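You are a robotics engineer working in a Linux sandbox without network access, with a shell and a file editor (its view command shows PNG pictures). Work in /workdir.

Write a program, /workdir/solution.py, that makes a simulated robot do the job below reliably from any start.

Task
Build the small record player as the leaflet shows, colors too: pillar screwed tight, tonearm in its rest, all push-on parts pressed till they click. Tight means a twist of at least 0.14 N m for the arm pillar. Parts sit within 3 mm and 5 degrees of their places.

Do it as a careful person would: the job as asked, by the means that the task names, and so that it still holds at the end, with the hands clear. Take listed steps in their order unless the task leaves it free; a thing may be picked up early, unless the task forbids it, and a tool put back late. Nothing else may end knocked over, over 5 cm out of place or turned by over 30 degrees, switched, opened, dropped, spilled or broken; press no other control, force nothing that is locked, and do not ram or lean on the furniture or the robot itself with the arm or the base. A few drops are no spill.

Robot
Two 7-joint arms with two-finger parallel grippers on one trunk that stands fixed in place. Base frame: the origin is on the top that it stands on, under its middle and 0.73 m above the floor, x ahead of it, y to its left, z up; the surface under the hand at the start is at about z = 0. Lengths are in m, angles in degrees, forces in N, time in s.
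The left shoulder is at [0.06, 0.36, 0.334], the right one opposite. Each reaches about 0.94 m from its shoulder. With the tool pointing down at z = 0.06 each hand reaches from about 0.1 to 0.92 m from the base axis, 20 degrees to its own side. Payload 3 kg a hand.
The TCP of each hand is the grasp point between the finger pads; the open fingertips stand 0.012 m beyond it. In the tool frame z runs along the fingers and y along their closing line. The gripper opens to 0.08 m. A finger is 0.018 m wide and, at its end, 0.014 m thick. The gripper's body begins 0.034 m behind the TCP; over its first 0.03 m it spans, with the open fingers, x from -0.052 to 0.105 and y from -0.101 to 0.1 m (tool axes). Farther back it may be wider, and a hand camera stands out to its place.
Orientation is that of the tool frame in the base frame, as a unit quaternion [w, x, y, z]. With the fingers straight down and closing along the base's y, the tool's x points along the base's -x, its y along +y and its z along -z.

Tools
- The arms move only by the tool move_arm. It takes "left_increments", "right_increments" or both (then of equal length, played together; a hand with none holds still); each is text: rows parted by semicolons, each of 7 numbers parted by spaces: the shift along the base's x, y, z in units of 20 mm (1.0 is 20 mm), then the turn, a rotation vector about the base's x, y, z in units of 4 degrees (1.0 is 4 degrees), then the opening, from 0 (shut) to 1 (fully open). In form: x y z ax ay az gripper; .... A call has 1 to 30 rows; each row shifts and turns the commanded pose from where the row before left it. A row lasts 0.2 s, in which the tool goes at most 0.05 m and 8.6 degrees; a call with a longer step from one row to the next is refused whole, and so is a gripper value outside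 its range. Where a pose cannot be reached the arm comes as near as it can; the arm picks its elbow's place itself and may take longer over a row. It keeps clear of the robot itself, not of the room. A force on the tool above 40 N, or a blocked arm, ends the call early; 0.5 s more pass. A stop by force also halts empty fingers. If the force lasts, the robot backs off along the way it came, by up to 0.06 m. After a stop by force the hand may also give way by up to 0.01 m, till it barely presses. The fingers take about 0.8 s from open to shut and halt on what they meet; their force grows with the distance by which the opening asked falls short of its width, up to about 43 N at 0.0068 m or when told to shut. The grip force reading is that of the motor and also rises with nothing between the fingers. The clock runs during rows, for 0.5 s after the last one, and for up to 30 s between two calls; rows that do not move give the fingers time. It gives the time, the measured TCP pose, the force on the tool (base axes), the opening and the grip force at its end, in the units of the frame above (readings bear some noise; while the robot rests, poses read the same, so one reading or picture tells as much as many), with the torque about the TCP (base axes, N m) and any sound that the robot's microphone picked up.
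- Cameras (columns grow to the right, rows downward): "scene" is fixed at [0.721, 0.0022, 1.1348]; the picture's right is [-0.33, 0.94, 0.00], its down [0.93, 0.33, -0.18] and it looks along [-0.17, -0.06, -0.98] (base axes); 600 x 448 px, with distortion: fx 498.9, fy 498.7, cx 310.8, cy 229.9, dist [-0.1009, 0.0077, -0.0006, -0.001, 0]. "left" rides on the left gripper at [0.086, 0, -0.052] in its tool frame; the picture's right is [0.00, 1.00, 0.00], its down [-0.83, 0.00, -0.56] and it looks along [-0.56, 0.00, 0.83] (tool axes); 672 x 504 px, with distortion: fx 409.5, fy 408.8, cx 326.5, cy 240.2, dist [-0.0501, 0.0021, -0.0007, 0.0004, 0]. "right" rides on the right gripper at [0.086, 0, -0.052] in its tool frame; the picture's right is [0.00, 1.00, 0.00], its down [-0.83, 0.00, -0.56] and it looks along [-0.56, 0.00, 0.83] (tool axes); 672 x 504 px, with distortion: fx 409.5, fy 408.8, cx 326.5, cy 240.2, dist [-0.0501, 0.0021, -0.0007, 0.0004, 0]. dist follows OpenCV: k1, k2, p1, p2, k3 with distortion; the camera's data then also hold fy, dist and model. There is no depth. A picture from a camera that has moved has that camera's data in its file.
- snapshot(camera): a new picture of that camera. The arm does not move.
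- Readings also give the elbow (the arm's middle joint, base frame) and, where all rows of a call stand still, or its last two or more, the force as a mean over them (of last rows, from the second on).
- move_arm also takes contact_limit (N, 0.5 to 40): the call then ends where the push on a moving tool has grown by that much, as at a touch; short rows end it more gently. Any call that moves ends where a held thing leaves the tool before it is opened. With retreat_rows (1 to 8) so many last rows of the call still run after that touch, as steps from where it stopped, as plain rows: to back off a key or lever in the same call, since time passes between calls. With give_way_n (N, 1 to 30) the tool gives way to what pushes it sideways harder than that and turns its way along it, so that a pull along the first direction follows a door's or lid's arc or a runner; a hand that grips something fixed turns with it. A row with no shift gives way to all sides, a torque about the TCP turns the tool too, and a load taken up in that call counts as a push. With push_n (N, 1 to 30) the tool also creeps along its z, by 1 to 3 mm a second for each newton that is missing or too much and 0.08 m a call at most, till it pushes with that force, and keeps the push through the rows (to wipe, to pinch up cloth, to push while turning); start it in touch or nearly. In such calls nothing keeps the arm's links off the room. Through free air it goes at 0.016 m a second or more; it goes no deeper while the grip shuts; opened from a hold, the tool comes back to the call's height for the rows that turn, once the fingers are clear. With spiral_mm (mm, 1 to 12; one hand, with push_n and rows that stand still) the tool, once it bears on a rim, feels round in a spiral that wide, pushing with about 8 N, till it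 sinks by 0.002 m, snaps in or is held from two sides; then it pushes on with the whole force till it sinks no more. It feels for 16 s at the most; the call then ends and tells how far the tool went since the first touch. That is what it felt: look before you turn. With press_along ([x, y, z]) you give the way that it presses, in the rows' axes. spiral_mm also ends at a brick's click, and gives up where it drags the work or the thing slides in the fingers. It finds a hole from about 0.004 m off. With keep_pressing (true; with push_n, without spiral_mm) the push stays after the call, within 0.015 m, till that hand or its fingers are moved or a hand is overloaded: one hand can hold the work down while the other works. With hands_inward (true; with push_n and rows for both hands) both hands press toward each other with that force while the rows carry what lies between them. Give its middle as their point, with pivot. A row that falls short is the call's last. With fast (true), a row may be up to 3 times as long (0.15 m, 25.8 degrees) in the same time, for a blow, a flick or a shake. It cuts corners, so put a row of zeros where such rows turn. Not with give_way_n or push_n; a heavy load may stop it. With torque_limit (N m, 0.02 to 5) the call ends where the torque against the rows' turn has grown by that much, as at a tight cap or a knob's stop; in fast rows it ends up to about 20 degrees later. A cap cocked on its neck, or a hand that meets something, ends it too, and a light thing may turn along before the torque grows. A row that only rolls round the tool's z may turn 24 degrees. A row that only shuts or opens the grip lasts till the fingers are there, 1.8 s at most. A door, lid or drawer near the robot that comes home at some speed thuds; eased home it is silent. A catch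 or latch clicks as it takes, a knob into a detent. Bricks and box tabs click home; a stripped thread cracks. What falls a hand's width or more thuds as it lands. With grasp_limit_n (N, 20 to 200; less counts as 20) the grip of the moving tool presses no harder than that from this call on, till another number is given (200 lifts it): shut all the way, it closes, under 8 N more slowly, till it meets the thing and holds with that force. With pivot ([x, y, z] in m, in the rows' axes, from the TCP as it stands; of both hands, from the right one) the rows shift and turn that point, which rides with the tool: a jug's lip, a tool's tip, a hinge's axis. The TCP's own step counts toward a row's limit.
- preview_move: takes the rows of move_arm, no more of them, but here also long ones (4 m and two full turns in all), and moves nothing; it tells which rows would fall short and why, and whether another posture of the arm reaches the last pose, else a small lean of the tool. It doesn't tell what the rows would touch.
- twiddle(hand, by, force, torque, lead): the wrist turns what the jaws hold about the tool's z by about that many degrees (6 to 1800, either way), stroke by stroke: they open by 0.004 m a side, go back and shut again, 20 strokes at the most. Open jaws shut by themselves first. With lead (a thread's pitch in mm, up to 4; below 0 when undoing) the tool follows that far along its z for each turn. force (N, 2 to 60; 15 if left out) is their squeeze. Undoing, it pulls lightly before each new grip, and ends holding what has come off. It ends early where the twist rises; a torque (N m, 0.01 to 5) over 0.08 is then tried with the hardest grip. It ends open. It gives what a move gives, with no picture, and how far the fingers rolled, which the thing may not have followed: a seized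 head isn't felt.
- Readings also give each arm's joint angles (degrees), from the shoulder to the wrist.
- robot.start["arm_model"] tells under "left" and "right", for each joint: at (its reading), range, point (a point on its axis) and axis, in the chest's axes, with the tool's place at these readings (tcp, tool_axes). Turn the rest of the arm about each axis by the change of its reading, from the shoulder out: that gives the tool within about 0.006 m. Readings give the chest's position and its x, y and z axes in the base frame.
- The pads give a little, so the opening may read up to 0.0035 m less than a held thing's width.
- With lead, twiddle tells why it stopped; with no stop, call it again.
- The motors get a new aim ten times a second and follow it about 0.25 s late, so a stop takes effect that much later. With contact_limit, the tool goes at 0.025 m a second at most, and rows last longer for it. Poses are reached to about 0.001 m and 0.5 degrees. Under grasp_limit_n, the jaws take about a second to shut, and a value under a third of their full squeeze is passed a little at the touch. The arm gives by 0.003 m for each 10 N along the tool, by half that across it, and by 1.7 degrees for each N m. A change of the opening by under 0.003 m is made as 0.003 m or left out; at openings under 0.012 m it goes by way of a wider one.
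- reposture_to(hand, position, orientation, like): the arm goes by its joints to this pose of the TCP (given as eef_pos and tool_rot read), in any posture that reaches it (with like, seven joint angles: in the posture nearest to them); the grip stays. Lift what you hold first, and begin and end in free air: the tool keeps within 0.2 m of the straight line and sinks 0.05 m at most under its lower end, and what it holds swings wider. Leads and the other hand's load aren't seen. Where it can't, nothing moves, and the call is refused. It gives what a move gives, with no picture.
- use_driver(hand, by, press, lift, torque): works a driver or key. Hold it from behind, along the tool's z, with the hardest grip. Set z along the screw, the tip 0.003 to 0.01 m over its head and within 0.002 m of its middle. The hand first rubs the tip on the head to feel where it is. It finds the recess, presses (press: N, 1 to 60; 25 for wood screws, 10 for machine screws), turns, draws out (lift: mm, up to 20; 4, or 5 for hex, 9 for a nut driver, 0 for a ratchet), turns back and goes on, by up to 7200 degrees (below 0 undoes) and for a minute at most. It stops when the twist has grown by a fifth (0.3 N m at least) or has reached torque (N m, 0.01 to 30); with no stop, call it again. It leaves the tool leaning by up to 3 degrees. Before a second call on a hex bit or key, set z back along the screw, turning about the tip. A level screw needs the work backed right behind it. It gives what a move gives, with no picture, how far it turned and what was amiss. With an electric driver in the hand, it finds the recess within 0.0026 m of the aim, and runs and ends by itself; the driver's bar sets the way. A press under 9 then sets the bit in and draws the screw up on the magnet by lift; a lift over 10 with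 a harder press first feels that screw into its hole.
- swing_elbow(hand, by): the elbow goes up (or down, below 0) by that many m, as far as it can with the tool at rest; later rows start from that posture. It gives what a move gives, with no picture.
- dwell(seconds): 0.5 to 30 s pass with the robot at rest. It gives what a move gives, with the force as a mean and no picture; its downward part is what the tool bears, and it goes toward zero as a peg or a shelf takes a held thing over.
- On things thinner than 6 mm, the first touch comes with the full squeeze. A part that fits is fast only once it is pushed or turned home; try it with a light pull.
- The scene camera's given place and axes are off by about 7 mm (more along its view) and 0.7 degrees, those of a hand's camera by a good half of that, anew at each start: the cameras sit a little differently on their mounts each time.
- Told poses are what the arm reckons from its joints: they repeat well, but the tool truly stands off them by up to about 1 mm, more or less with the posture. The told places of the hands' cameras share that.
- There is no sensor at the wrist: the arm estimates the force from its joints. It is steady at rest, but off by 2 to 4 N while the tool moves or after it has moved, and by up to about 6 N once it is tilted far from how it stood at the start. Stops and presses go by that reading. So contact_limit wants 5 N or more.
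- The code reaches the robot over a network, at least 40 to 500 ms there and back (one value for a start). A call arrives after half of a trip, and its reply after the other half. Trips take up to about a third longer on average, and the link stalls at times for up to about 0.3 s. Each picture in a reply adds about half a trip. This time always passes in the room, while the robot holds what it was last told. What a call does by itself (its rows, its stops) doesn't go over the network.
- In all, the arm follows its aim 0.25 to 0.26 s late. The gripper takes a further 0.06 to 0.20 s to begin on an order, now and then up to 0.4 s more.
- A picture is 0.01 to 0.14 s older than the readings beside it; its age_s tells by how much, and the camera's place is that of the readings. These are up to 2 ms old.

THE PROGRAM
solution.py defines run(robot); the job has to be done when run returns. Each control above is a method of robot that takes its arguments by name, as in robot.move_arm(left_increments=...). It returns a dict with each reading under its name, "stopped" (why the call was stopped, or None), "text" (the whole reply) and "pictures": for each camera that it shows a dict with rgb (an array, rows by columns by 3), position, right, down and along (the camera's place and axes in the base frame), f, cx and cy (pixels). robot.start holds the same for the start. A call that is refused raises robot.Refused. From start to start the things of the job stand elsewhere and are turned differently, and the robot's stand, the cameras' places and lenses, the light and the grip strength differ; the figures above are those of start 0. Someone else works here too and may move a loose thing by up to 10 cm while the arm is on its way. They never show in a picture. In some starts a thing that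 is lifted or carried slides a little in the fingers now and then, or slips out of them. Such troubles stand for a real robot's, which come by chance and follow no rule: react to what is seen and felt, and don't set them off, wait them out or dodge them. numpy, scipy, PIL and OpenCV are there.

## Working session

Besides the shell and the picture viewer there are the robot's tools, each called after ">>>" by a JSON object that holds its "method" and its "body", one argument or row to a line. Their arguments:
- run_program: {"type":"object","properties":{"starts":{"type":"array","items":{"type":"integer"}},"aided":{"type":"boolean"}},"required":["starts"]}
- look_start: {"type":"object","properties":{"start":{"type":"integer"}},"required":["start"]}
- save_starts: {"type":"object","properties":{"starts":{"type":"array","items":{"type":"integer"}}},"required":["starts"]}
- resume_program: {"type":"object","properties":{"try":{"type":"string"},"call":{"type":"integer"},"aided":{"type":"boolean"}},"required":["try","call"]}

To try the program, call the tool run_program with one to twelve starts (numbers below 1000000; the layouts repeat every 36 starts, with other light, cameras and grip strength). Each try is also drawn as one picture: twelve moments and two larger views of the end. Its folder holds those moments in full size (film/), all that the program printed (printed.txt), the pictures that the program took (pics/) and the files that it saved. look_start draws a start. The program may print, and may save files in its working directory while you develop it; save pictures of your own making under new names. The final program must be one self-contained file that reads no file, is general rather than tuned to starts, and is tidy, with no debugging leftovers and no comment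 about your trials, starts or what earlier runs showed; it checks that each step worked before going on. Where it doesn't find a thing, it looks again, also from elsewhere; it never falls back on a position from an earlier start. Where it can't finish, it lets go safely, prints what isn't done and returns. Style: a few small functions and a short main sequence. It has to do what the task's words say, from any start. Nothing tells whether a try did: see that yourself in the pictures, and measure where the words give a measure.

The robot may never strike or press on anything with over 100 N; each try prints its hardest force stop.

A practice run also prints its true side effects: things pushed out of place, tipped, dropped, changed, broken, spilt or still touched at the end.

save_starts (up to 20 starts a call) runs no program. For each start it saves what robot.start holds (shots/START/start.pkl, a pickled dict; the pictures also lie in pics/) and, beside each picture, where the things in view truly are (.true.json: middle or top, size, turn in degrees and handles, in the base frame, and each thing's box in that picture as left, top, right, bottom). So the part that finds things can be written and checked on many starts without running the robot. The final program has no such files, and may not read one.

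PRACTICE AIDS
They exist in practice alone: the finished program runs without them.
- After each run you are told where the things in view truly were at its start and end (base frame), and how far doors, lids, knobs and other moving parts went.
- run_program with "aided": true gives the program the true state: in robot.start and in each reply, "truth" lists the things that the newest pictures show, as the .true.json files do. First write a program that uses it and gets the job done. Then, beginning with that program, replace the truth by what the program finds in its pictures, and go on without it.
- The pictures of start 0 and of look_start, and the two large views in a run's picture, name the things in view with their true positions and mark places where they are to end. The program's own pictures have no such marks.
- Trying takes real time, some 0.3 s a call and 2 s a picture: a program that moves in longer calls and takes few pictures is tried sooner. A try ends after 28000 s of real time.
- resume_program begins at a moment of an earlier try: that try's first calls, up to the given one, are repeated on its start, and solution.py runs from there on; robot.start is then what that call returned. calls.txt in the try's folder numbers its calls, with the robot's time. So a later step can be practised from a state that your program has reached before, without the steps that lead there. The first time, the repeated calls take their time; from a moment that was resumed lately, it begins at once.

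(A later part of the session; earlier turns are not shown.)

```bash
cd /workdir && cat src/a_geometry.py src/b_kit.py src/c_vision.py src/d_terrain.py
```

```text
"""Builds the small record player of the leaflet.  Lengths are in mm, angles in degrees, poses are 4 x 4 frames."""
import collections
import itertools
import re

import cv2
import numpy as np
from numpy.linalg import inv, norm
from scipy.spatial import ConvexHull
from scipy.spatial.transform import Rotation

cv2.setNumThreads(1)
RANDOM = np.random.default_rng(0)
UP = np.array([0.0, 0.0, 1.0])


# ---------------------------------------------------------------- frames and shapes

def frame(place=(0, 0, 0), turn=(0, 0, 0)):
    result = np.eye(4)
    result[:3, :3] = cv2.Rodrigues(np.radians(np.array(turn, float)))[0]
    result[:3, 3] = place
    return result


def shift(x=0, y=0, z=0):
    return frame((x, y, z))


def spin(x=0, y=0, z=0):
    return frame(turn=(x, y, z))


def turn_of(pose):
    return np.degrees(cv2.Rodrigues(pose[:3, :3])[0].ravel())


def tilt_of(pose):
    return np.degrees(np.arccos(np.clip(pose[2, 2], -1, 1)))


def apply(pose, points):
    return np.asarray(points, float) @ pose[:3, :3].T + pose[:3, 3]


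def unit(vectors):
    return vectors / (norm(vectors, axis=-1, keepdims=True) + 1e-12)


def nudged(pose, step, about):
    """The pose shifted by step[:3] and turned by step[3:] about a point, in base axes."""
    return frame(about + step[:3], step[3:]) @ shift(*-about) @ pose


def lathe(colour, *rings, at=np.eye(4)):
    """A convex round solid from (radius, height) pairs."""
    sides = 4 * int(np.clip(max(r for r, _ in rings) * 0.7, 5, 24))
    angles = np.arange(sides) * 2 * np.pi / sides
    return colour, apply(at, [(r * np.cos(a), r * np.sin(a), z) for r, z in rings for a in angles])


def rod(colour, radius, low, high, at=np.eye(4)):
    return lathe(colour, (radius, low), (radius, high), at=at)


def spot(colour, radius, height, at=np.eye(4)):
    """A disc drawn on a face: the mouth of a hole, or an inlay."""
    return rod(colour, radius, height - 0.05, height + 0.05, at)


def box(colour, xs, ys, zs, at=np.eye(4)):
    return colour, apply(at, list(itertools.product(xs, ys, zs)))


def thinned(points, cell):
    """Indices of about one point in each cube of that size."""
    return np.unique(np.floor(points / cell) * cell, axis=0, return_index=True)[1]


class Shape:
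    """A union of coloured convex solids, with samples of its edges and of its skin.

    A solid without a colour ("") is judged by its edges alone, and one with None only hides what is behind it."""

    def __init__(self, *solids, spacing=2.5):
        self.solids, self.planes, edges, skin, colours = solids, [], [], np.zeros((0, 2, 3)), np.array([], str)
        for colour, corners in solids:
            hull = ConvexHull(corners)
            normals, triangles = hull.equations[:, :3], corners[hull.simplices]
            self.planes.append(np.unique(hull.equations.round(5), axis=0))
            for face, k in np.argwhere(hull.neighbors > np.arange(len(normals))[:, None]):
                one, two = normals[face], normals[hull.neighbors[face, k]]
                a, b = np.delete(triangles[face], k, axis=0)
                if colour is not None and one @ two < 0.99999 and norm(b - a) > 0.3:
                    count = max(1, round(norm(b - a) / spacing))
                    edges += [(a + (b - a) * (i + 0.5) / count, (b - a) / count, one, two) for i in range(count)]
            areas = norm(np.cross(*(triangles[:, 1:] - triangles[:, :1]).transpose(1, 0, 2)), axis=1)
            faces = RANDOM.choice(len(areas), int(hull.area / spacing ** 2) + 1, p=areas / areas.sum())
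            spots = np.einsum("nk,nkd->nd", RANDOM.dirichlet((1, 1, 1), len(faces)), triangles[faces])
            bare = (skin[:, 0] @ self.planes[-1][:, :3].T + self.planes[-1][:, 3]).max(1) > 0.3
            skin = np.vstack([skin[bare], np.stack([spots, normals[faces]], 1)])
            colours = np.r_[colours[bare], [colour or ""] * len(faces)]
        order = RANDOM.permutation(len(skin))
        self.edges, self.skin, self.colours = np.array(edges), skin[order], colours[order]
        self.points = np.vstack([self.edges[:, 0], self.skin[:, 0]])
        self.corners = self.edges[thinned(self.edges[:, 0], spacing * 1.5), 0]
        self.middle = (self.points.min(0) + self.points.max(0)) / 2
        self.reach = norm(self.points - self.middle, axis=1).max()
        self.centres = np.array([corners.mean(0) for _, corners in solids])
        self.radii = np.array([norm(corners - corners.mean(0), axis=1).max() for _, corners in solids])

    def entry(self, starts, rays):
        """How far along its ray each start enters the shape, in lengths of that ray; infinite where it misses."""
        first = np.full(len(starts), np.inf)
        to_centres = self.centres[:, None] - starts
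        passing = (to_centres ** 2).sum(2) - (to_centres * unit(rays)).sum(2) ** 2 < self.radii[:, None] ** 2
        for planes, near in zip(self.planes, passing):
            if near.any():
                rate = rays[near] @ planes[:, :3].T + 1e-9
                crossing = -(starts[near] @ planes[:, :3].T + planes[:, 3] + 0.1) / rate
                enter, leave = np.where(rate < 0, crossing, 0).max(1), np.where(rate > 0, crossing, np.inf).min(1)
                first[near] = np.minimum(first[near], np.where(enter < leave, enter, np.inf))
        return first


# ---------------------------------------------------------------- the kit and the gripper

def pin(radius, low, high, at=np.eye(4)):
    return lathe("steel", (radius, low), (radius, high - 1), (radius - 0.8, high), at=at)


def tine(side):
    return "black", np.array([(x, side * y, z) for x in (-4.8, 4.8) for y, z in ((4.6, 46), (9.5, 46), (9.5, 56), (7.6, 56), (4.6, 52))])


class Part:
    """A part of the kit.  Its frame has z along its axis, up when built in, and its origin at its foot.

    The first solid is the one to search for.  The waist (width, from, to) is where the fingers hold it to build it in,
    and the girths are where they may take it from the side."""

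    def __init__(self, name, seat, waist, *solids, bores=(0, 0), lies=(0, 90, 180), pressed=False, girths=None):
        self.name, self.seat, self.bores, self.lies, self.pressed = name, seat, bores, lies, pressed
        self.waist, self.girths = waist, girths or [waist]
        self.top = max(float(corners[:, 2].max()) for _, corners in solids if norm(corners[:, :2].mean(0)) < 1)
        mouths = [spot("", radius, height) for radius, height in zip(bores, (0, self.top)) if radius]
        self.shape = Shape(*solids, *mouths, spacing=np.clip(max(np.ptp(c, axis=0).max() for _, c in solids) / 16, 1.5, 4))
        self.round = all(norm(corners[:, :2].mean(0)) < 1 for _, corners in solids)
        self.pose, self.fit, self.clicked, self.built = None, 0, False, False

    @property
    def centre(self):
        return apply(self.pose, self.shape.centres[0])


SPINDLE, MOTOR, IDLER, STUD = shift(0, -72), shift(-54, -100.6), shift(-61.55, -72.1), shift(-55, 56)
SOCKET, WELL, SPEED, VOLUME = shift(20, 56), shift(-40, 125), shift(55, 97), shift(55, 143)
PLINTH = Shape(box("teal", (-100, 100), (-170, 170), (-12, 0)), box(None, (-99, 99), (-169, 169), (-36, -12)),
               spot("", 5.25, 0, SOCKET), spot("", 18.5, 0, WELL), pin(3.9, 0, 62, SPINDLE), pin(2.45, 0, 14, MOTOR),
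               pin(2.95, 0, 16, IDLER), pin(3.95, 0, 12, STUD), pin(2.95, 0, 13, SPEED), pin(2.95, 0, 13, VOLUME), spacing=3)
BOARD = Shape(box("board", (-170, 199), (-400, 400), (-45, -36)), spacing=10)
JIG = Shape(box("wood", (-20, 20), (-20, 20), (-14, 0)), spot("", 5.7, 0))
LEAFLET = Shape(box("white", (-4, 0), (-212, 212), (0, 303), spin(y=-30)), spacing=10)

KIT = [
    Part("bearing bush", SPINDLE, (22, 0, 22), rod("white", 11, 0, 22), bores=(4.1, 4.1), lies=(0, 90)),
    Part("motor pulley", MOTOR, (14, 0, 18), rod("brass", 7, 0, 18), bores=(3, 0), pressed=True),
    Part("idler wheel", IDLER, (42, 1, 8.5), rod("red", 21.1, 1, 8.3), rod("steel", 15.8, 0, 9), bores=(3.1, 3.1), lies=(0,)),
    Part("idler cap", IDLER @ shift(z=9), (16, 0, 10), rod("yellow", 8, 0, 10), bores=(3.3, 0), pressed=True),
    Part("platter", SPINDLE @ shift(z=4), (38.5, 23, 43), rod("black", 85, 21, 22.5), rod("", 87.6, 0, 21.5),
         lathe("", (18.6, 22), (18.6, 42.5), (17.2, 44.2)), spot("steel", 17, 44.2), bores=(0, 4.1), lies=(0,)),
    Part("record weight", SPINDLE @ shift(z=48), (46, 0, 18), rod("brass", 23, 0, 18), bores=(4.1, 4.1), lies=(0, 90)),
    Part("arm rest", SOCKET @ shift(z=-12), (19, 38, 56), rod("black", 7.9, 12, 46), lathe("black", (4, 0), (4.9, 1), (4.9, 12)),
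         tine(1), tine(-1), lies=(0, 90), pressed=True, girths=[(16, 14, 45), (9.8, 1, 12)]),
    Part("arm pillar", STUD, (26, 0, 30), rod("black", 12.9, 0, 30), pin(2.45, 30, 55.3), bores=(4.6, 0), lies=(0, 90),
         pressed=True, girths=[(26, 0, 30), (4.9, 31, 55)]),
    Part("tonearm", STUD @ shift(z=30), (20, 0, 16), box("red", (102, 128), (-7.5, 7.5), (0, 13)), rod("steel", 10, 0, 16),
         rod("steel", 3.9, 9, 102, shift(z=8) @ spin(y=90)), box("steel", (-42.5, -7), (-6, 6), (0, 6)), pin(2.9, 6, 21, shift(-32)),
         bores=(2.7, 2.7), lies=(0,)),
    Part("counterweight", STUD @ shift(-32, 0, 36), (18.5, 0, 13), rod("steel", 9.2, 0, 13), bores=(3.3, 3.3), lies=(0, 90)),
    Part("pivot cap", STUD @ shift(z=46), (16, 0, 13), rod("blue", 7.9, 0, 13), bores=(3, 0), pressed=True),
    Part("speaker", WELL @ shift(z=-14), (50, 14, 26), rod("", 25, 14, 25.5), rod("", 17.8, 0, 14), spot("black", 22.9, 25.5),
         lies=(0, 62, 180)),
    Part("orange knob", VOLUME, (24, 0, 20), rod("orange", 11.7, 0, 20), bores=(3.3, 0), pressed=True),
    Part("white knob", SPEED, (24, 0, 20), rod("white", 11.7, 0, 20), bores=(3.3, 0), pressed=True),
    Part("grille", WELL, (58, 0, 18), rod("cream", 29, 0, 18), spot("", 22.85, 18), spot("", 3.15, 18), spot("", 25.5, 0), pressed=True),
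]

MOUNT = frame((86.4, 0, -52)) @ spin(y=-34.2) @ spin(z=90)
FINGER = Shape(box("", (-9.4, 9.4), (0, 14), (-6, 9.5)), box("", (-7, 7), (0, 14), (9.5, 12)),
               ("", np.array([(x, y, z) for x in (-10, 10) for y, z in ((8, -6), (14, -6), (18, -34), (27, -34))], float)), spacing=3)
HAND = Shape(("", np.array([(x * wide, y, z) for x in (-1, 1) for y in (-102, 102) for wide, z in ((21, -34), (28, -100))], float)),
             box("", (-53, -20), (-19, 19), (-90, -47)), box("", (20, 85), (-14, 14), (-90, -60)),
             box("", (-15, 15), (-15, 15), (-32, -2), MOUNT), rod("", 48, -170, -103), box("", (-25, 25), (0, 95), (-150, -108)))


def fingers(tool, opening):
    return [(FINGER, tool @ spin(z=side) @ shift(y=opening / 2)) for side in (0, 180)]


# ---------------------------------------------------------------- pictures

# Each material from shade to glare, as log(red / green), log(blue / green) and log brightness against the board,
# and how much it spreads about that line.
PALETTE = {
    "board": (0.025, [(0.18, -0.27, -2.4), (0.18, -0.22, -1), (0.16, -0.18, 0), (0.13, -0.15, 0.3)]),
    "wood": (0.04, [(0.25, -0.5, -1.5), (0.22, -0.41, 0.1), (0.1, -0.3, 0.4), (0.06, -0.22, 0.48)]),
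    "mat": (0.035, [(-0.3, -0.16, -1.6), (-0.31, -0.11, -0.1), (-0.19, -0.08, 0.15)]),
    "teal": (0.04, [(-0.38, -0.12, -1.6), (-0.38, -0.04, 0.2), (-0.2, 0, 0.55), (-0.08, 0, 0.6)]),
    "black": (0.045, [(0.07, -0.12, -2.6), (0.08, -0.05, -1.2), (0.01, 0, -0.9), (0, 0, -0.4)]),
    "white": (0.035, [(0.06, -0.12, -0.7), (0.03, -0.07, 0), (0, 0, 0.7)]),
    "cream": (0.033, [(0.06, -0.18, -0.8), (0.025, -0.13, -0.1), (0, -0.11, 0.5), (0, -0.03, 0.62)]),
    "steel": (0.04, [(0.08, -0.12, -1.6), (0.01, -0.02, -0.7), (0, 0, 0.7)]),
    "yellow": (0.08, [(0.25, -1.25, -1.8), (0.12, -1.1, -0.1), (0.02, -0.75, 0.33), (-0.01, -0.2, 0.52)]),
    "brass": (0.08, [(0.38, -1.0, -1.8), (0.22, -0.75, -0.3), (0.15, -0.62, 0.2), (0, -0.3, 0.45), (0, 0, 0.6)]),
    "orange": (0.09, [(0.68, -1.0, -2), (0.63, -0.85, -0.1), (0.35, -0.45, 0.25)]),
    "red": (0.11, [(1.15, -0.15, -2.2), (0.9, -0.15, -0.6), (0.6, -0.1, 0), (0.3, -0.03, 0.35)]),
    "blue": (0.08, [(-0.12, 0.28, -2), (-0.36, 0.48, -0.25), (-0.12, 0.27, 0.3)]),
}
NAMES, GROUNDS = list(PALETTE), 4
TONES = np.arange(-0.7, 1.5, 0.02), np.arange(-1.6, 0.7, 0.02), np.arange(-3, 1, 0.2)


def palette_table():
    """For each tone, how well it stands for each material rather than for any other."""
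    likeness = []
    for spread, line in PALETTE.values():
        stops = np.vstack([np.linspace(a, b, 8) for a, b in zip(line, line[1:])])
        bells = [np.exp(-0.5 * ((tones - stops[:, k, None]) / width) ** 2) for k, (tones, width) in enumerate(zip(TONES, (spread, spread, 0.2)))]
        likeness.append(np.max([np.einsum("i,j,k", *bell).astype(np.float32) for bell in zip(*bells)], 0) * 0.04 / spread)
    likeness = np.stack(likeness, -1)
    return likeness / (likeness[..., :GROUNDS].sum(-1) + likeness[..., GROUNDS:].max(-1) + 0.003)[..., None]


MATERIALS = palette_table()


def sample(image, pixels):
    flat = pixels.reshape(-1, 2).astype(np.float32)
    rows = np.vstack([flat, np.zeros((1000 - len(flat) % 1000, 2), np.float32)]).reshape(-1, 1000, 2)
    values = cv2.remap(image, rows, None, cv2.INTER_LINEAR)
    return values.reshape(-1, *image.shape[2:])[:len(flat)].reshape(pixels.shape[:-1] + image.shape[2:])


class View:
    """One picture of a hand's camera, with its edge and colour maps."""

    def __init__(self, picture, lens, opening):
        self.lens, self.opening, self.picture = lens, opening, picture
        self.told = np.eye(4)
        self.told[:3, :3] = Rotation.from_matrix(np.transpose([picture[k] for k in ("right", "down", "along")])).as_matrix()
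        self.told[:3, 3] = np.array(picture["position"]) * 1000
        self.tool = self.told @ inv(MOUNT)
        self.size = np.array(picture["rgb"].shape[1::-1])
        rgb = cv2.GaussianBlur(picture["rgb"].astype(np.float32), (0, 0), 0.8)
        self.tones = np.log(rgb + 4) @ np.float32([[1, 0, 1 / 3], [-1, -1, 1 / 3], [0, 1, 1 / 3]])
        root = np.log(rgb + 40)
        mixed = root - 0.6 * root.mean(2, keepdims=True)
        across, down = (cv2.Scharr(mixed, -1, *order) / 32 for order in ((1, 0), (0, 1)))
        self.edges = np.dstack([(across ** 2 + down ** 2).sum(2), (across ** 2 - down ** 2).sum(2),
                                2 * (across * down).sum(2)])
        self.grain = 3 * float(np.median(self.edges[..., 0])) + 0.006 ** 2
        self.fingers = [(shape, pose, self.frame_of(apply(pose, shape.corners))) for shape, pose in fingers(self.tool, opening)]

    def frame_of(self, points):
        pixels = self.project(points)
        return pixels.min(0) - 25, pixels.max(0) + 25

    @property
    def camera(self):
        return self.told @ self.lens.error

    def project(self, points):
        """Pixels of points; those out of the picture get a place far outside it."""
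        local = apply(inv(self.camera), points)
        x, y = (np.clip(local[..., k] / np.maximum(local[..., 2], 1), -1.5, 1.5) for k in (0, 1))
        k1, k2, p1, p2, k3 = self.picture["dist"]
        r2 = x * x + y * y
        scale = 1 + r2 * (k1 + r2 * (k2 + r2 * k3))
        return np.stack([self.picture["cx"] + self.picture["f"] * (x * scale + 2 * p1 * x * y + p2 * (r2 + 2 * x * x)),
                         self.picture["cy"] + self.picture["fy"] * (y * scale + 2 * p2 * x * y + p1 * (r2 + 2 * y * y))], -1)

    def drift(self, point, steps):
        """How far in the picture these steps move what is near the point."""
        return (self.project(point + steps) - self.project(point))[:, None]

    def materials(self, tones, which):
        index = [np.clip(np.rint((tones[..., k] - self.lens.cast[k] - axis[0]) / (axis[1] - axis[0])).astype(int), 0, len(axis) - 1)
                 for k, axis in enumerate(TONES)]
        return MATERIALS[(*index, which)]

    def along(self, edges, normal):
        """How purely (-1 to 1) and how strongly samples of the edge map run square to these normals."""
        nx, ny = normal[..., 0], normal[..., 1]
        aligned = edges[..., 1] * (nx * nx - ny * ny) + edges[..., 2] * 2 * nx * ny
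        return aligned / (edges[..., 0] + self.grain), np.sqrt(np.maximum(aligned, 0))

    def tones_at(self, points):
        return sample(self.tones, self.project(points))

    def shows(self, points, things):
        """Which points are in the picture, and not behind a finger or one of the (shape, pose) things."""
        pixels = self.project(points)
        seen = ((pixels > 4) & (pixels < self.size - 5)).all(-1)
        near = [(shape, pose) for shape, pose, (low, high) in self.fingers if ((pixels > low) & (pixels < high)).all(-1).any()]
        for shape, pose in [*things, *near]:
            local = apply(inv(pose), np.vstack([points[seen], self.camera[:3, 3]]))
            seen[seen] = shape.entry(local[:-1], local[-1] - local[:-1]) > 1
        return seen


class Outline:
    """The edges of a shape that a view shows."""

    def __init__(self, shape, pose, view, things):
        point, along, one, two = shape.edges.transpose(1, 0, 2)
        sight = unit(apply(inv(pose), view.camera[:3, 3]) - point)
        first, second = (sight * one).sum(1), (sight * two).sum(1)
        drawn = np.where((one * two).sum(1) < 0.8, np.maximum(first, second) > 0, first * second < 0)
        points, along = apply(pose, point[drawn]), along[drawn] @ pose[:3, :3].T
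        seen = view.shows(points, [(shape, pose), *things])
        self.view, self.points = view, points[seen]
        self.pixels, ahead = view.project(np.stack([self.points, self.points + along[seen]]))
        self.tangent = ahead - self.pixels
        self.weight = np.minimum(norm(self.tangent, axis=1), 8) * np.where((first * second < 0)[drawn][seen], 1, 0.6)
        self.normal = unit(self.tangent[:, ::-1] * (1, -1))

    def slopes(self, about, axes=np.eye(3)):
        """Pixels moved across each edge for a mm of shift or a degree of turn of the shape about a point."""
        gain = ((self.view.project(self.points[:, None] + np.eye(3) * 0.1) - self.pixels[:, None]) * self.normal[:, None]).sum(2) * 10
        return np.hstack([gain @ axes, np.radians(np.cross(self.points - about, gain)) @ axes])

    def misses(self, window):
        """How far the nearest clear edge of the picture lies from each sample, and how much that counts."""
        offsets = np.arange(-int(2.5 * window) - 1, int(2.5 * window) + 1.1, 0.5)
        line = self.pixels[:, None] + offsets[:, None] * self.normal[:, None]
        edges = sum(sample(self.view.edges, line + k * self.tangent[:, None]) for k in (-0.33, 0, 0.33)) / 3
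        match, strength = self.view.along(edges, self.normal[:, None])
        before, peak, after = strength[:, :-2], strength[:, 1:-1], strength[:, 2:]
        merit = (peak >= before) * (peak > after) * np.maximum(match[:, 1:-1], 0) * peak ** 0.3
        rows, best = np.arange(len(peak)), (merit * np.exp(-0.5 * (offsets[1:-1] / window) ** 2)).argmax(1)
        a, b, c = before[rows, best], peak[rows, best], after[rows, best]
        miss = offsets[best + 1] + np.clip(0.25 * (a - c) / (a - 2 * b + c - 1e-9), -0.3, 0.3)
        clear = (merit[rows, best] > 0) * match[rows, best + 1] ** 2
        return miss, self.weight / 8 * clear / (1 + (miss / window) ** 2) ** 2


class Lens:
    """What is learned about one hand's camera: the error of its mounting and its colour cast."""

    def __init__(self):
        self.error, self.cast = np.eye(4), np.array([0, 0, 4.95])


def refine(shape, pose, views, things, loose, windows=(3, 2, 1.5, 1.2), lenses=(), axes=np.eye(3)):
    """The pose that lays the shape's edges on those of the pictures; loose is how far it may be off, per axis.

    Each picture's told place may be a little off, and so may the mountings of the given lenses."""
    loose = np.r_[loose, [0.35] * 3 * len(views), [3, 3, 5, 0.5, 0.5, 0.5] * len(lenses)]
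    total, first_lens = np.zeros(len(loose)), 6 + 3 * len(views)
    for window in windows:
        system, pull, about = np.diag(loose ** -2), -total / loose ** 2, apply(pose, shape.middle)
        for k, view in enumerate(views):
            own = slice(6 + 3 * k, 9 + 3 * k)
            outline = Outline(shape, shift(*axes @ total[own]) @ pose, view, things)
            (miss, weight), slopes = outline.misses(window), np.zeros((len(outline.points), len(loose)))
            slopes[:, :6] = outline.slopes(about, axes)
            slopes[:, own] = slopes[:, :3]
            if lenses:
                start = first_lens + 6 * lenses.index(view.lens)
                slopes[:, start:start + 6] = -outline.slopes(view.camera[:3, 3], view.camera[:3, :3])
            system, pull = system + 4 * slopes.T @ (slopes * weight[:, None]), pull + 4 * slopes.T @ (weight * miss)
        step = np.linalg.solve(system, pull)
        pose, total = nudged(pose, np.r_[axes @ step[:3], axes @ step[3:6]], about), total + step
        for lens, change in zip(lenses, step[first_lens:].reshape(-1, 2, 3)):
            lens.error = lens.error @ frame(*change)
    return pose


# ---------------------------------------------------------------- what the hands must keep off

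CELL = 2
GRID = np.dstack(np.meshgrid(np.arange(0, 900, CELL), np.arange(-800, 800, CELL), indexing="ij")).astype(float)
MARGINS = np.array([0, 2, 4, 8, 14, 24])


def cells(points):
    index = np.rint((points[..., :2] - GRID[0, 0]) / CELL).astype(int)
    return tuple(np.clip(index[..., k], 0, GRID.shape[k] - 1) for k in (0, 1))


def disc(radius):
    return cv2.getStructuringElement(cv2.MORPH_ELLIPSE, (2 * radius + 1,) * 2)


def relief(things):
    """The height map of (shape, pose) things that stand on the table."""
    heights = np.zeros(GRID.shape[:2], np.float32)
    for shape, pose in things:
        window = tuple(slice(index.min(), index.max() + 1) for index in cells(apply(pose, shape.points)))
        starts = apply(inv(pose), np.insert(GRID[window].reshape(-1, 2), 2, 1000, axis=1))
        tops = 1000 - shape.entry(starts, np.broadcast_to(-pose[2, :3], starts.shape))
        heights[window] = np.maximum(heights[window], tops.reshape(heights[window].shape))
    return heights


class Terrain:
    """A height map, widened by each of the margins."""

    BODY = HAND.points[thinned(HAND.points, np.where(HAND.points[:, 2:] > -36, 4, 9))]
    TIP = FINGER.points[thinned(FINGER.points, 3)]

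    def __init__(self, heights):
        self.levels = np.dstack([cv2.dilate(heights, disc(margin // CELL)) for margin in MARGINS])

    def room(self, points, rise=1.0):
        """The widest margin that is free beside all the points, and rise times as far under them; -2 if none is."""
        free = (points[..., 2:] - self.levels[cells(points)] > 1.3 + rise * MARGINS).all(-2)
        return np.r_[-2, MARGINS][free.sum(-1)]

    def hand_room(self, tool, opening, rise=0.0):
        tips = self.room(apply(tool, np.vstack([(self.TIP + (0, opening / 2, 0)) * (1, side, 1) for side in (1, -1)])), rise)
        return tips if tips < 0 else min(tips, self.room(apply(tool, self.BODY)) - 2)
```

```bash
cd /workdir && cat src/e_arm.py src/f_search.py
```

```text
# ---------------------------------------------------------------- arms

DOWN = spin(y=180)
BALL = unit(np.array([way for way in itertools.product((-1, 0, 1), (-1, 0, 1), (-1, 0)) if any(way)], float))


class Trouble(Exception):
    """A step did not work out."""


def aim(place, yaw=0, tilt=0):
    return shift(*place) @ spin(z=yaw) @ DOWN @ spin(y=tilt)


class Arm:
    """One arm: its kinematics, its moves and its camera."""

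    def __init__(self, robot, name):
        self.robot, self.name, self.lens = robot, name, Lens()
        self.side = 1 if name == "left" else -1
        model = robot.start["arm_model"][name]
        chest = np.array(robot.start["chest position"]) * 1000
        self.zero, self.limits = np.array(model["at"]), np.array(model["range"])
        self.axes, self.anchors = unit(np.array(model["axis"])), np.array(model["point"]) * 1000 + chest
        self.home = shift(*(np.array(model["tcp"]) * 1000 + chest))
        self.home[:3, :3] = Rotation.from_matrix(np.transpose(model["tool_axes"])).as_matrix()
        self.twists = np.zeros((7, 4, 4))
        self.twists[:, :3, :3], self.twists[:, :3, 3] = np.cross(np.eye(3), self.axes[:, None]), np.cross(self.anchors, self.axes)
        self.clicks = 0
        self.read(robot.start)
        self.grip, self.load = self.opening, np.zeros((0, 3))

    def read(self, reply):
        self.reply = reply
        self.tool = shift(*np.array(reply[self.name + "_eef_pos"]) * 1000)
        self.tool[:3, :3] = Rotation.from_quat(reply[self.name + "_tool_rot"], scalar_first=True).as_matrix()
        self.joints = np.array(reply[self.name + "_joint angles"])
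        self.opening = reply[self.name + "_gripper_width"] * 1000
        self.force = np.array(reply[self.name + "_wrist_force"])
        self.clicks += bool(re.search("heard:.*(snap|click)", reply["text"]))
        return reply["stopped"]

    def chain(self, joints):
        """The tool's pose, and the axis and a point of each joint, at these joint angles."""
        angles = np.radians(joints - self.zero)[:, None, None]
        steps = np.eye(4) + np.sin(angles) * self.twists + (1 - np.cos(angles)) * (self.twists @ self.twists)
        links = np.array(list(itertools.accumulate(steps, np.matmul)))[:, :3]
        turned = links[..., :3] @ np.dstack([self.axes, self.anchors])
        return np.vstack([links[-1] @ self.home, (0, 0, 0, 1)]), turned[..., 0], turned[..., 1] + links[..., 3]

    def posture(self, pose, liked):
        """Joint angles near the liked ones that reach the pose well inside their ranges, or None."""
        joints, keep, middle = liked, np.array([1, 0.1, 4, 0.1, 1, 0.5, 0.01]) * 1e-4, self.limits[6].mean()
        for _ in range(20):
            tool, axes, anchors = self.chain(joints)
            error = np.r_[(pose - tool)[:3, 3] / 6, turn_of(pose @ inv(tool))]
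            slopes = np.hstack([np.radians(np.cross(axes, tool[:3, 3] - anchors)) / 6, axes])
            step = np.linalg.solve(slopes @ slopes.T + np.diag(2 * keep + 1e-4 * norm(error)), slopes @ error + keep * (liked - joints))
            joints = joints + step * 40 / max(40, norm(step))
            if norm(step) < 1.5 and norm(error) < 0.5:
                joints[6] = (joints[6] - middle + 180) % 360 - 180 + middle
                return joints if self.slack(joints) > 0 else None

    def slack(self, joints):
        """How many degrees the joints have to spare."""
        return min((joints - self.limits[:, 0] - (10, 10, 10, 34, 10, 8, 10)).min(), (self.limits[:, 1] - joints - (10, 10, 10, 3, 10, 10, 10)).min())

    def column(self, pose, joints):
        """The (pose, joint angles) that the tool passes as it rises from the pose, for as long as it can."""
        while joints is not None and pose[2, 3] < 500:
            yield pose, joints
            pose, last = shift(z=20) @ pose, joints
            joints = self.posture(pose, last)
            joints = None if joints is None or np.abs(joints - last).max() > 25 else joints

    def heading(self, place):
        return np.degrees(np.arctan2(*(place[:2] - self.anchors[0, :2])[::-1]))

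    def reaching(self, pose, terrain, rise=0, spare=0):
        """Joint angles, with the elbow up, in which the tool is at the pose and can rise from it; or None."""
        heading = self.heading(pose[:3, 3]) * self.axes[0, 2]
        for wrist in (0, 110, -110):
            joints = self.posture(pose, np.array([heading, 20, 0, 110, wrist, 45, self.limits[6].mean() - wrist]))
            way = list(itertools.islice(self.column(pose, joints), int(np.ceil(rise / 20)) + 1))
            if len(way) >= rise / 20 + 1 and min(self.slack(passed) for _, passed in way) > spare and self.link_room(joints, terrain) >= 8 + spare:
                return joints

    def link_room(self, joints, terrain):
        tool, axes, (_, shoulder, _, elbow, _, wrist, _) = self.chain(joints)
        limbs = np.vstack([np.linspace(shoulder, elbow, 6)[2:], np.linspace(elbow, wrist, 8)[:-1]])
        knuckles = np.vstack([np.linspace(wrist - 75 * axes[5], wrist + 75 * axes[5], 4), apply(tool, (0, 0, -207))])
        return terrain.room(np.vstack([*(limbs[:, None] + 70 * BALL), *(knuckles[:, None] + 52 * BALL)]))

    def rows(self, poses, wait, pace):
        """The rows of move_arm that lead through these poses and then stand still for a while."""
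        rows, last = [], self.tool
        for pose in poses:
            step = np.r_[(pose - last)[:3, 3] / 20, turn_of(pose @ inv(last)) / 4]
            count = int(max(1, np.ceil(norm(step[:3]) * 20 / pace), np.ceil(norm(step[3:]) / 2)))
            rows, last = rows + [step / count] * count, pose
        return [" ".join("%.4f" % v for v in (*row, np.clip(self.grip / 80, 0, 1))) for row in rows + [np.zeros(6)] * wait]

    def move(self, *poses, grip=None, wait=0, pace=40, **options):
        """Goes through the poses, at most so many mm a row; returns why it was stopped, if it was."""
        self.grip = self.grip if grip is None else grip
        rows = self.rows(poses, wait, pace)
        for start in range(0, len(rows), 30):
            if self.read(self.robot.move_arm(**{self.name + "_increments": ";".join(rows[start:start + 30])}, **options)):
                return self.reply["stopped"]

    def off(self, pose):
        return norm((self.tool - pose)[:3, 3]) + norm(turn_of(self.tool @ inv(pose)))

    def swing(self, pose, joints):
        try:
            return self.read(self.robot.reposture_to(hand=self.name, position=list(pose[:3, 3] / 1000), like=list(joints), orientation=list(
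                Rotation.from_matrix(pose[:3, :3]).as_quat(scalar_first=True))))
        except self.robot.Refused:
            return self.move(*(self.chain(between)[0] for between in np.linspace(self.joints, joints, 24)[1:-1]), pose)

    def swing_is_free(self, start, end, terrain, margin):
        for joints in np.linspace(start, end, int(np.abs(end - start)[:6].max() / 2 + abs(end - start)[6] / 10) + 2):
            tool = self.chain(joints)[0]
            if min(terrain.hand_room(tool, self.opening if len(self.load) else self.grip, 1), terrain.room(apply(tool, self.load)),
                   self.link_room(joints, terrain)) < margin:
                return False
        return True

    def travel(self, goal, terrain, above=0):
        """Rises as far as needed, swings over by the joints and comes down to so far above the goal."""
        starts = list(self.column(self.tool, self.joints))
        ends = [end for end in self.column(goal, self.reaching(goal, terrain, above)) if end[0][2, 3] >= goal[2, 3] + above - 0.01]
        for margin, height in itertools.product((12, 6), range(0, 480, 20)) if ends else ():
            (lift, start), (over, end) = (min(column, key=lambda pair: abs(pair[0][2, 3] - height)) for column in (starts, ends))
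            if height > min(starts[0][0][2, 3], ends[0][0][2, 3]) - 20 and self.swing_is_free(start, end, terrain, margin):
                break
        else:
            raise Trouble("there is no free way for the %s arm" % self.name)
        if lift is not starts[0][0] or abs(self.grip - self.opening) > 4 and not len(self.load):
            self.check(self.move(lift, pace=20), lift)
        self.check(self.swing(over, end), over)
        if self.off(shift(z=above) @ goal) > 3:
            self.check(self.move(shift(z=above) @ goal, pace=20, wait=1), shift(z=above) @ goal)

    def check(self, stopped, pose):
        if stopped or self.off(pose) > 12:
            raise Trouble("the %s arm did not get where it was sent: %s" % (self.name, stopped))

    def look(self):
        return View(self.robot.snapshot(camera=self.name)["pictures"][self.name], self.lens, self.opening)

    def tour(self, place, terrain, tilts=(0, 0, 0, 0)):
        """Pictures from four sides, with the tool as near to the place and as upright as it can be."""
        views, heading = [], self.heading(place)
        turns = (90, 0, -90, -180) if self.joints[6] * self.side < self.limits[6].mean() * self.side else (-180, -90, 0, 90)
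        self.grip = 80
        for turn, tilt in zip(turns, tilts):
            for up, lean in sorted(itertools.product(range(0, 161, 20), range(-36, 37, 12)), key=lambda way: way[0] + 2 * abs(way[1])):
                pose = shift(*place) @ spin(z=heading) @ spin(y=lean) @ aim(UP * (up + 2 * tilt), self.side * turn, tilt)
                if terrain.hand_room(pose, 80, 1) >= 12 and self.reaching(pose, terrain, 20, 2) is not None:
                    self.travel(pose, terrain)
                    views.append(self.look())
                    break
        return views


# ---------------------------------------------------------------- finding things

CLEAR = 1.25


def materials_at(views, points, things=()):
    """How much of each material the views show at these points, and whether they show them; near views count most."""
    total, weight = np.zeros((len(points), len(NAMES))), np.zeros(len(points))
    for view in views:
        seen = view.shows(points, things)
        share = (300 / norm(points[seen] - view.camera[:3, 3], axis=1)) ** 3
        total[seen] += view.materials(view.tones_at(points[seen]), slice(None)) * share[:, None]
        weight[seen] += share
    return total / (weight[:, None] + 1e-3), weight > 0


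def overhead(views, heights, things=()):
    """A map of each material, as the views show it at these heights."""
    points = np.dstack([GRID, np.broadcast_to(heights, GRID.shape[:2])]).reshape(-1, 3)
    return dict(zip(NAMES, materials_at(views, points, things)[0].T.astype(np.float32).reshape(-1, *GRID.shape[:2])))


def clutter_heights(views, suspect, things):
    """How high things that are not known may stand in the suspect cells: as far up as no view shows the table."""
    heights = np.zeros(GRID.shape[:2], np.float32)
    for level in range(6, 110, 12):
        shares, _ = materials_at(views, np.insert(GRID[suspect], 2, level, axis=1), things)
        suspect[suspect] = shares[:, :3].sum(1) < 0.12
        suspect = cv2.morphologyEx(suspect.astype(np.uint8), cv2.MORPH_OPEN, disc(4 if level < 10 else 2)) > 0
        heights[suspect] = level + 12
    return heights


def rectangle(seen, inner, outer, yaws):
    """The pose of the inner rectangle (two corners) that stands out most from the outer one in a map."""
    found, steps = [], np.arange(-450, 451, CELL)
    for yaw in yaws:
        local = np.dstack(np.meshgrid(steps, steps, indexing="ij")) @ spin(z=yaw)[:2, :2]
        within, around = (((local > low) & (local < high)).all(-1) for low, high in (inner, outer))
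        contrast = cv2.filter2D(seen, -1, within / within.sum() - (around & ~within) / (around & ~within).sum(),
                                borderType=cv2.BORDER_CONSTANT)
        found.append((contrast.max(), shift(*GRID.reshape(-1, 2)[contrast.argmax()]) @ spin(z=yaw)))
    return max(found, key=first)


def rough_plinth(views, where=1):
    """How clearly the plinth stands out by its colour, and about where."""
    seen = overhead(views, 45)
    clear, pose = rectangle((seen["teal"] + seen["mat"]) * where, ((-100, -170), (100, 170)), ((-135, -205), (135, 205)), range(-45, 46, 3))
    return clear, shift(z=45.1) @ pose


def best_views(views, place, things, count=4):
    """The nearest views that show the place."""
    around = place + 6 * BALL * (1, 1, -1)
    merit = [view.shows(around, things).mean() ** 2 / norm(view.camera[:3, 3] - place) for view in views]
    return [views[k] for k in np.argsort(merit)[::-1][:count] if merit[k] > 0.2 * max(merit)]


def colour_fit(shape, pose, views, things, steps=np.zeros((1, 3)), count=300):
    """For each shift of the pose, how much of the skin that faces the cameras has its own colour in the pictures."""
    coloured = np.flatnonzero(shape.colours != "")[:count]
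    points, normals = apply(pose, shape.skin[coloured, 0]), shape.skin[coloured, 1] @ pose[:3, :3].T
    own, total, weight = np.array([NAMES.index(name) for name in shape.colours[coloured]]), 0, 1e-6
    for view in views:
        share = (unit(view.camera[:3, 3] - points) * normals).sum(1)
        seen = share > 0.1
        seen[seen] = view.shows(points[seen], [(shape, pose), *things])
        tones = sample(view.tones, view.project(points[seen]) + view.drift(points.mean(0), steps))
        total, weight = total + view.materials(tones, own[seen]) @ share[seen], weight + share[seen].sum()
    return total / weight


def edge_fit(shape, pose, views, things, steps=np.zeros((1, 3)), play=0.4):
    """For each shift of the pose, how much of the shape's outline the pictures bear out within so many mm."""
    found, whole, middle = 0, 20, apply(pose, shape.middle)
    for view in views:
        outline = Outline(shape, pose, view, things)
        pixels, aside = outline.pixels + view.drift(middle, steps), outline.normal * play * 410 / norm(view.camera[:3, 3] - middle)
        match = np.max([view.along(sample(view.edges, pixels + k * aside), outline.normal)[0] for k in (-1, 0, 1)], 0)
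        found, whole = found + (match * np.abs(match)) @ outline.weight, whole + outline.weight.sum()
    return found / whole


def bore_fit(part, pose, views, things):
    """From -1 to 1: whether the ends that the pictures show are open or closed as the part's are."""
    ring = np.array([(np.cos(angle), np.sin(angle), 0) for angle in np.radians(range(0, 360, 45))])
    total, weight, radius = 0, 0.3, max(part.bores)
    for bore, height, outward in zip(part.bores, (0, part.top), (-1, 1)):
        points = apply(pose, np.vstack([ring * (radius + 2.3), ring * radius * 0.3, ring * radius * 0.7]) + UP * height)
        for view in views if radius else ():
            share = max(0, outward * pose[:3, 2] @ unit(view.camera[:3, 3] - points[0]) - 0.25) * view.shows(points, things).all()
            outer, inner = np.split(view.tones_at(points)[:, 2], [len(ring)])
            darkness = np.clip((np.median(outer) - np.sort(inner)[:4].mean() - 0.25) / 0.15, -1, 1)
            total, weight = total + share * darkness * (1 if bore else -1), weight + share
    return total / weight


def footing(heights):
    """The lowest and the highest that the floor of this height map may be in each cell."""
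    return np.dstack([cv2.erode(heights, disc(2)), cv2.dilate(heights, disc(1))])


def wobble(shape, pose, floor):
    """By how many mm the pose falls short of resting on the floor: sunk into it, afloat or about to tip."""
    points = apply(pose, shape.corners)
    least, most = points[:, 2] - floor[cells(points)].T
    slopes = np.array(list(itertools.product(np.linspace(-0.5, 0.5, 11), repeat=2)))
    return max(-least.min(), (most - slopes @ (points - apply(pose, shape.centres[0]))[:, :2].T).min(1).max())


def merit(part, pose, views, things):
    fits = edge_fit(part.shape, pose, views, things) + 0.6 * colour_fit(part.shape, pose, views, things)
    return fits[0] + 0.12 * bore_fit(part, pose, views, things) + 0.04 * pose[2, 2]


def stances(part, tilts):
    """The turns with these tilts in which the part looks different."""
    step = int(np.clip(330 / part.shape.reach, 4, 24))
    return [spin(z=yaw) @ spin(y=tilt) for tilt in tilts
            for yaw in range(0, 360, step if not part.round else 360 if tilt % 180 == 0 else 45 if tilt % 150 < 30 else step)]


def variations(part, pose):
    """Turns near that of the pose, also end for end and rolled."""
    lean = min(12, 200 / part.shape.reach)
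    return [frame(turn=turn_of(pose)) @ spin(x * lean, y * lean) @ spin(x=flip) @ spin(z=roll) for x in (-1, 0, 1) for y in (-1, 0, 1)
            for flip in (0, 180)[:len(part.lies)] for roll in range(0, 180, 45 if part.name == "arm rest" else 180)]


def guess(part, turn, place, views, floor):
    """The best (fit, pose) of the part, turned like that, at rest near the place."""
    shape, span = part.shape, 16 if part.top > 50 else 10
    steps = np.array([(x, y, 0) for x, y in itertools.product(np.arange(-span, span + 1, 2.0), repeat=2) if np.hypot(x, y) <= span])
    pose = shift(*place) @ turn @ shift(*-shape.centres[0])
    points = apply(pose, shape.corners) + steps[:, None]
    steps[:, 2] = (floor[cells(points)][..., 0] - points[..., 2]).max(1)
    pose, steps = shift(z=np.median(steps[:, 2])) @ pose, steps - UP * np.median(steps[:, 2])
    fits = edge_fit(shape, pose, views, (), steps, 0.7) + 0.6 * colour_fit(shape, pose, views, (), steps, 80)
    pose = shift(*steps[fits.argmax()]) @ pose
    return fits.max() + 0.12 * bore_fit(part, pose, views, ()), pose


def levelled(part, pose):
    """The nearest pose in which the part can lie on a level floor."""
    lean = min((tilt - tilt_of(pose) for tilt in part.lies), key=abs)
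    return nudged(pose, np.r_[0, 0, 0, lean * unit(np.cross(UP, pose[:3, 2] + (1e-6, 0, 0)))], apply(pose, part.shape.centres[0]))


def polished(part, pose, views, things, floor):
    """The best (merit, pose) near this pose: lying level or, where the floor is uneven, also leaning."""
    def fitted(start, rise, tilt):
        found = refine(part.shape, start, views, things, (2, 2, rise, tilt, tilt, 8), (3, 2, 1.5, 1.2))
        return merit(part, found, views, things) - 0.07 * np.clip(wobble(part.shape, found, floor) - 1, 0, 4) - 0.005 * tilt, found

    uneven = np.ptp(floor[cells(apply(pose, part.shape.corners))]) > 2
    return max([fitted(levelled(part, pose), 0.7, 2 if part.name == "arm rest" else 0.02)]
               + ([fitted(pose, 1.5, 8)] if uneven else []), key=first)


def examine(part, place, views, things, floor, known=None):
    """The best (merit, pose) of the part with its first solid near the place; likely turns are tried first."""
    def best_of(turns, near):
        guesses = sorted((guess(part, turn, near, views[:3], floor) for turn in turns), key=first, reverse=True)
        return max([best] + [polished(part, pose, views, things, floor) for fit, pose in guesses[:3] if fit > 0.3], key=first)

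    views, best, lean = best_views(views, place, things), (0, None), min(25, 500 / part.shape.reach)
    uneven = np.ptp(floor[cells(place + (part.shape.reach + 8) * BALL)]) > 2
    if views and known is not None:
        best = polished(part, known, views, things, floor)
    groups = [variations(part, known) if known is not None else [], stances(part, [tilt for tilt in part.lies if tilt % 180 == 0]),
              stances(part, [tilt for tilt in part.lies if tilt % 180]),
              stances(part, {180 - abs(180 - abs(tilt + way * lean)) for tilt in part.lies for way in (-1, 1) if uneven})]
    for turns in groups if views else ():
        best = best_of(turns, place) if best[0] < CLEAR else best
    return best_of(variations(part, best[1]), apply(best[1], part.shape.centres[0])) if 0.35 < best[0] < CLEAR else best


def first(pair):
    return pair[0]


def peaks(part, seen, allowed, count):
    """The cells of an overhead map where a patch like the part's first solid stands out from the ground."""
    shape, radius = part.shape, int(np.sqrt(np.prod(np.sort(np.ptp(part.shape.solids[0][1], axis=0))[1:]) / 4) / CELL)
    centre, reach = shape.centres[0], shape.radii[0]
    colours = np.where(shape.colours == "", "steel", shape.colours)[norm(shape.skin[:, 0] - centre, axis=1) < reach + 1]
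    inner, ring = disc(radius) / disc(radius).sum(), disc(int(reach / CELL) + 8) - np.pad(disc(int(reach / CELL) + 3), 5)
    own = sum(np.sqrt(np.abs(cv2.filter2D(seen[name], -1, inner)) * (colours == name).mean()) for name in set(colours))
    contrast = own ** 2 * cv2.filter2D(sum(seen[name] for name in NAMES[:GROUNDS]), -1, ring / ring.sum()) ** 2 * allowed
    tops = np.argwhere((contrast == cv2.dilate(contrast, disc(radius + 2))) & (contrast > max(0.05, 0.25 * contrast.max())))
    return sorted(map(tuple, tops), key=lambda cell: -contrast[cell])[:count]


def cover(shape, pose):
    """A map of the cells under the shape."""
    corners = np.transpose(cells(apply(pose, shape.corners)))[:, ::-1].astype(np.int32)
    return cv2.fillConvexPoly(np.zeros(GRID.shape[:2], np.uint8), cv2.convexHull(corners), 1) > 0


def identify(parts, views, things, floor, seen, allowed, least, earlier):
    """Gives poses to the parts that the views show in the allowed cells, to the clearest first; earlier poses compete too."""
    tried = {(part, None): found for part, found in earlier.items()}
    for count, enough in ((1, CLEAR), (2, 1.1), (4, 0.95), (12, least)):
        for part in (part for part in parts if part.pose is None):
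            for cell in peaks(part, seen, allowed, count):
                if (part, cell) not in tried:
                    tried[part, cell] = examine(part, np.r_[GRID[cell], floor[cell][0] + 10], views, things, floor)
        for (part, _), (fit, pose) in sorted(tried.items(), key=lambda item: -item[1][0]):
            if fit > max(enough, least) and part.pose is None and allowed[cells(apply(pose, part.shape.centres[0]))]:
                part.pose, part.fit, allowed = pose, fit, allowed & ~cover(part.shape, pose)
```

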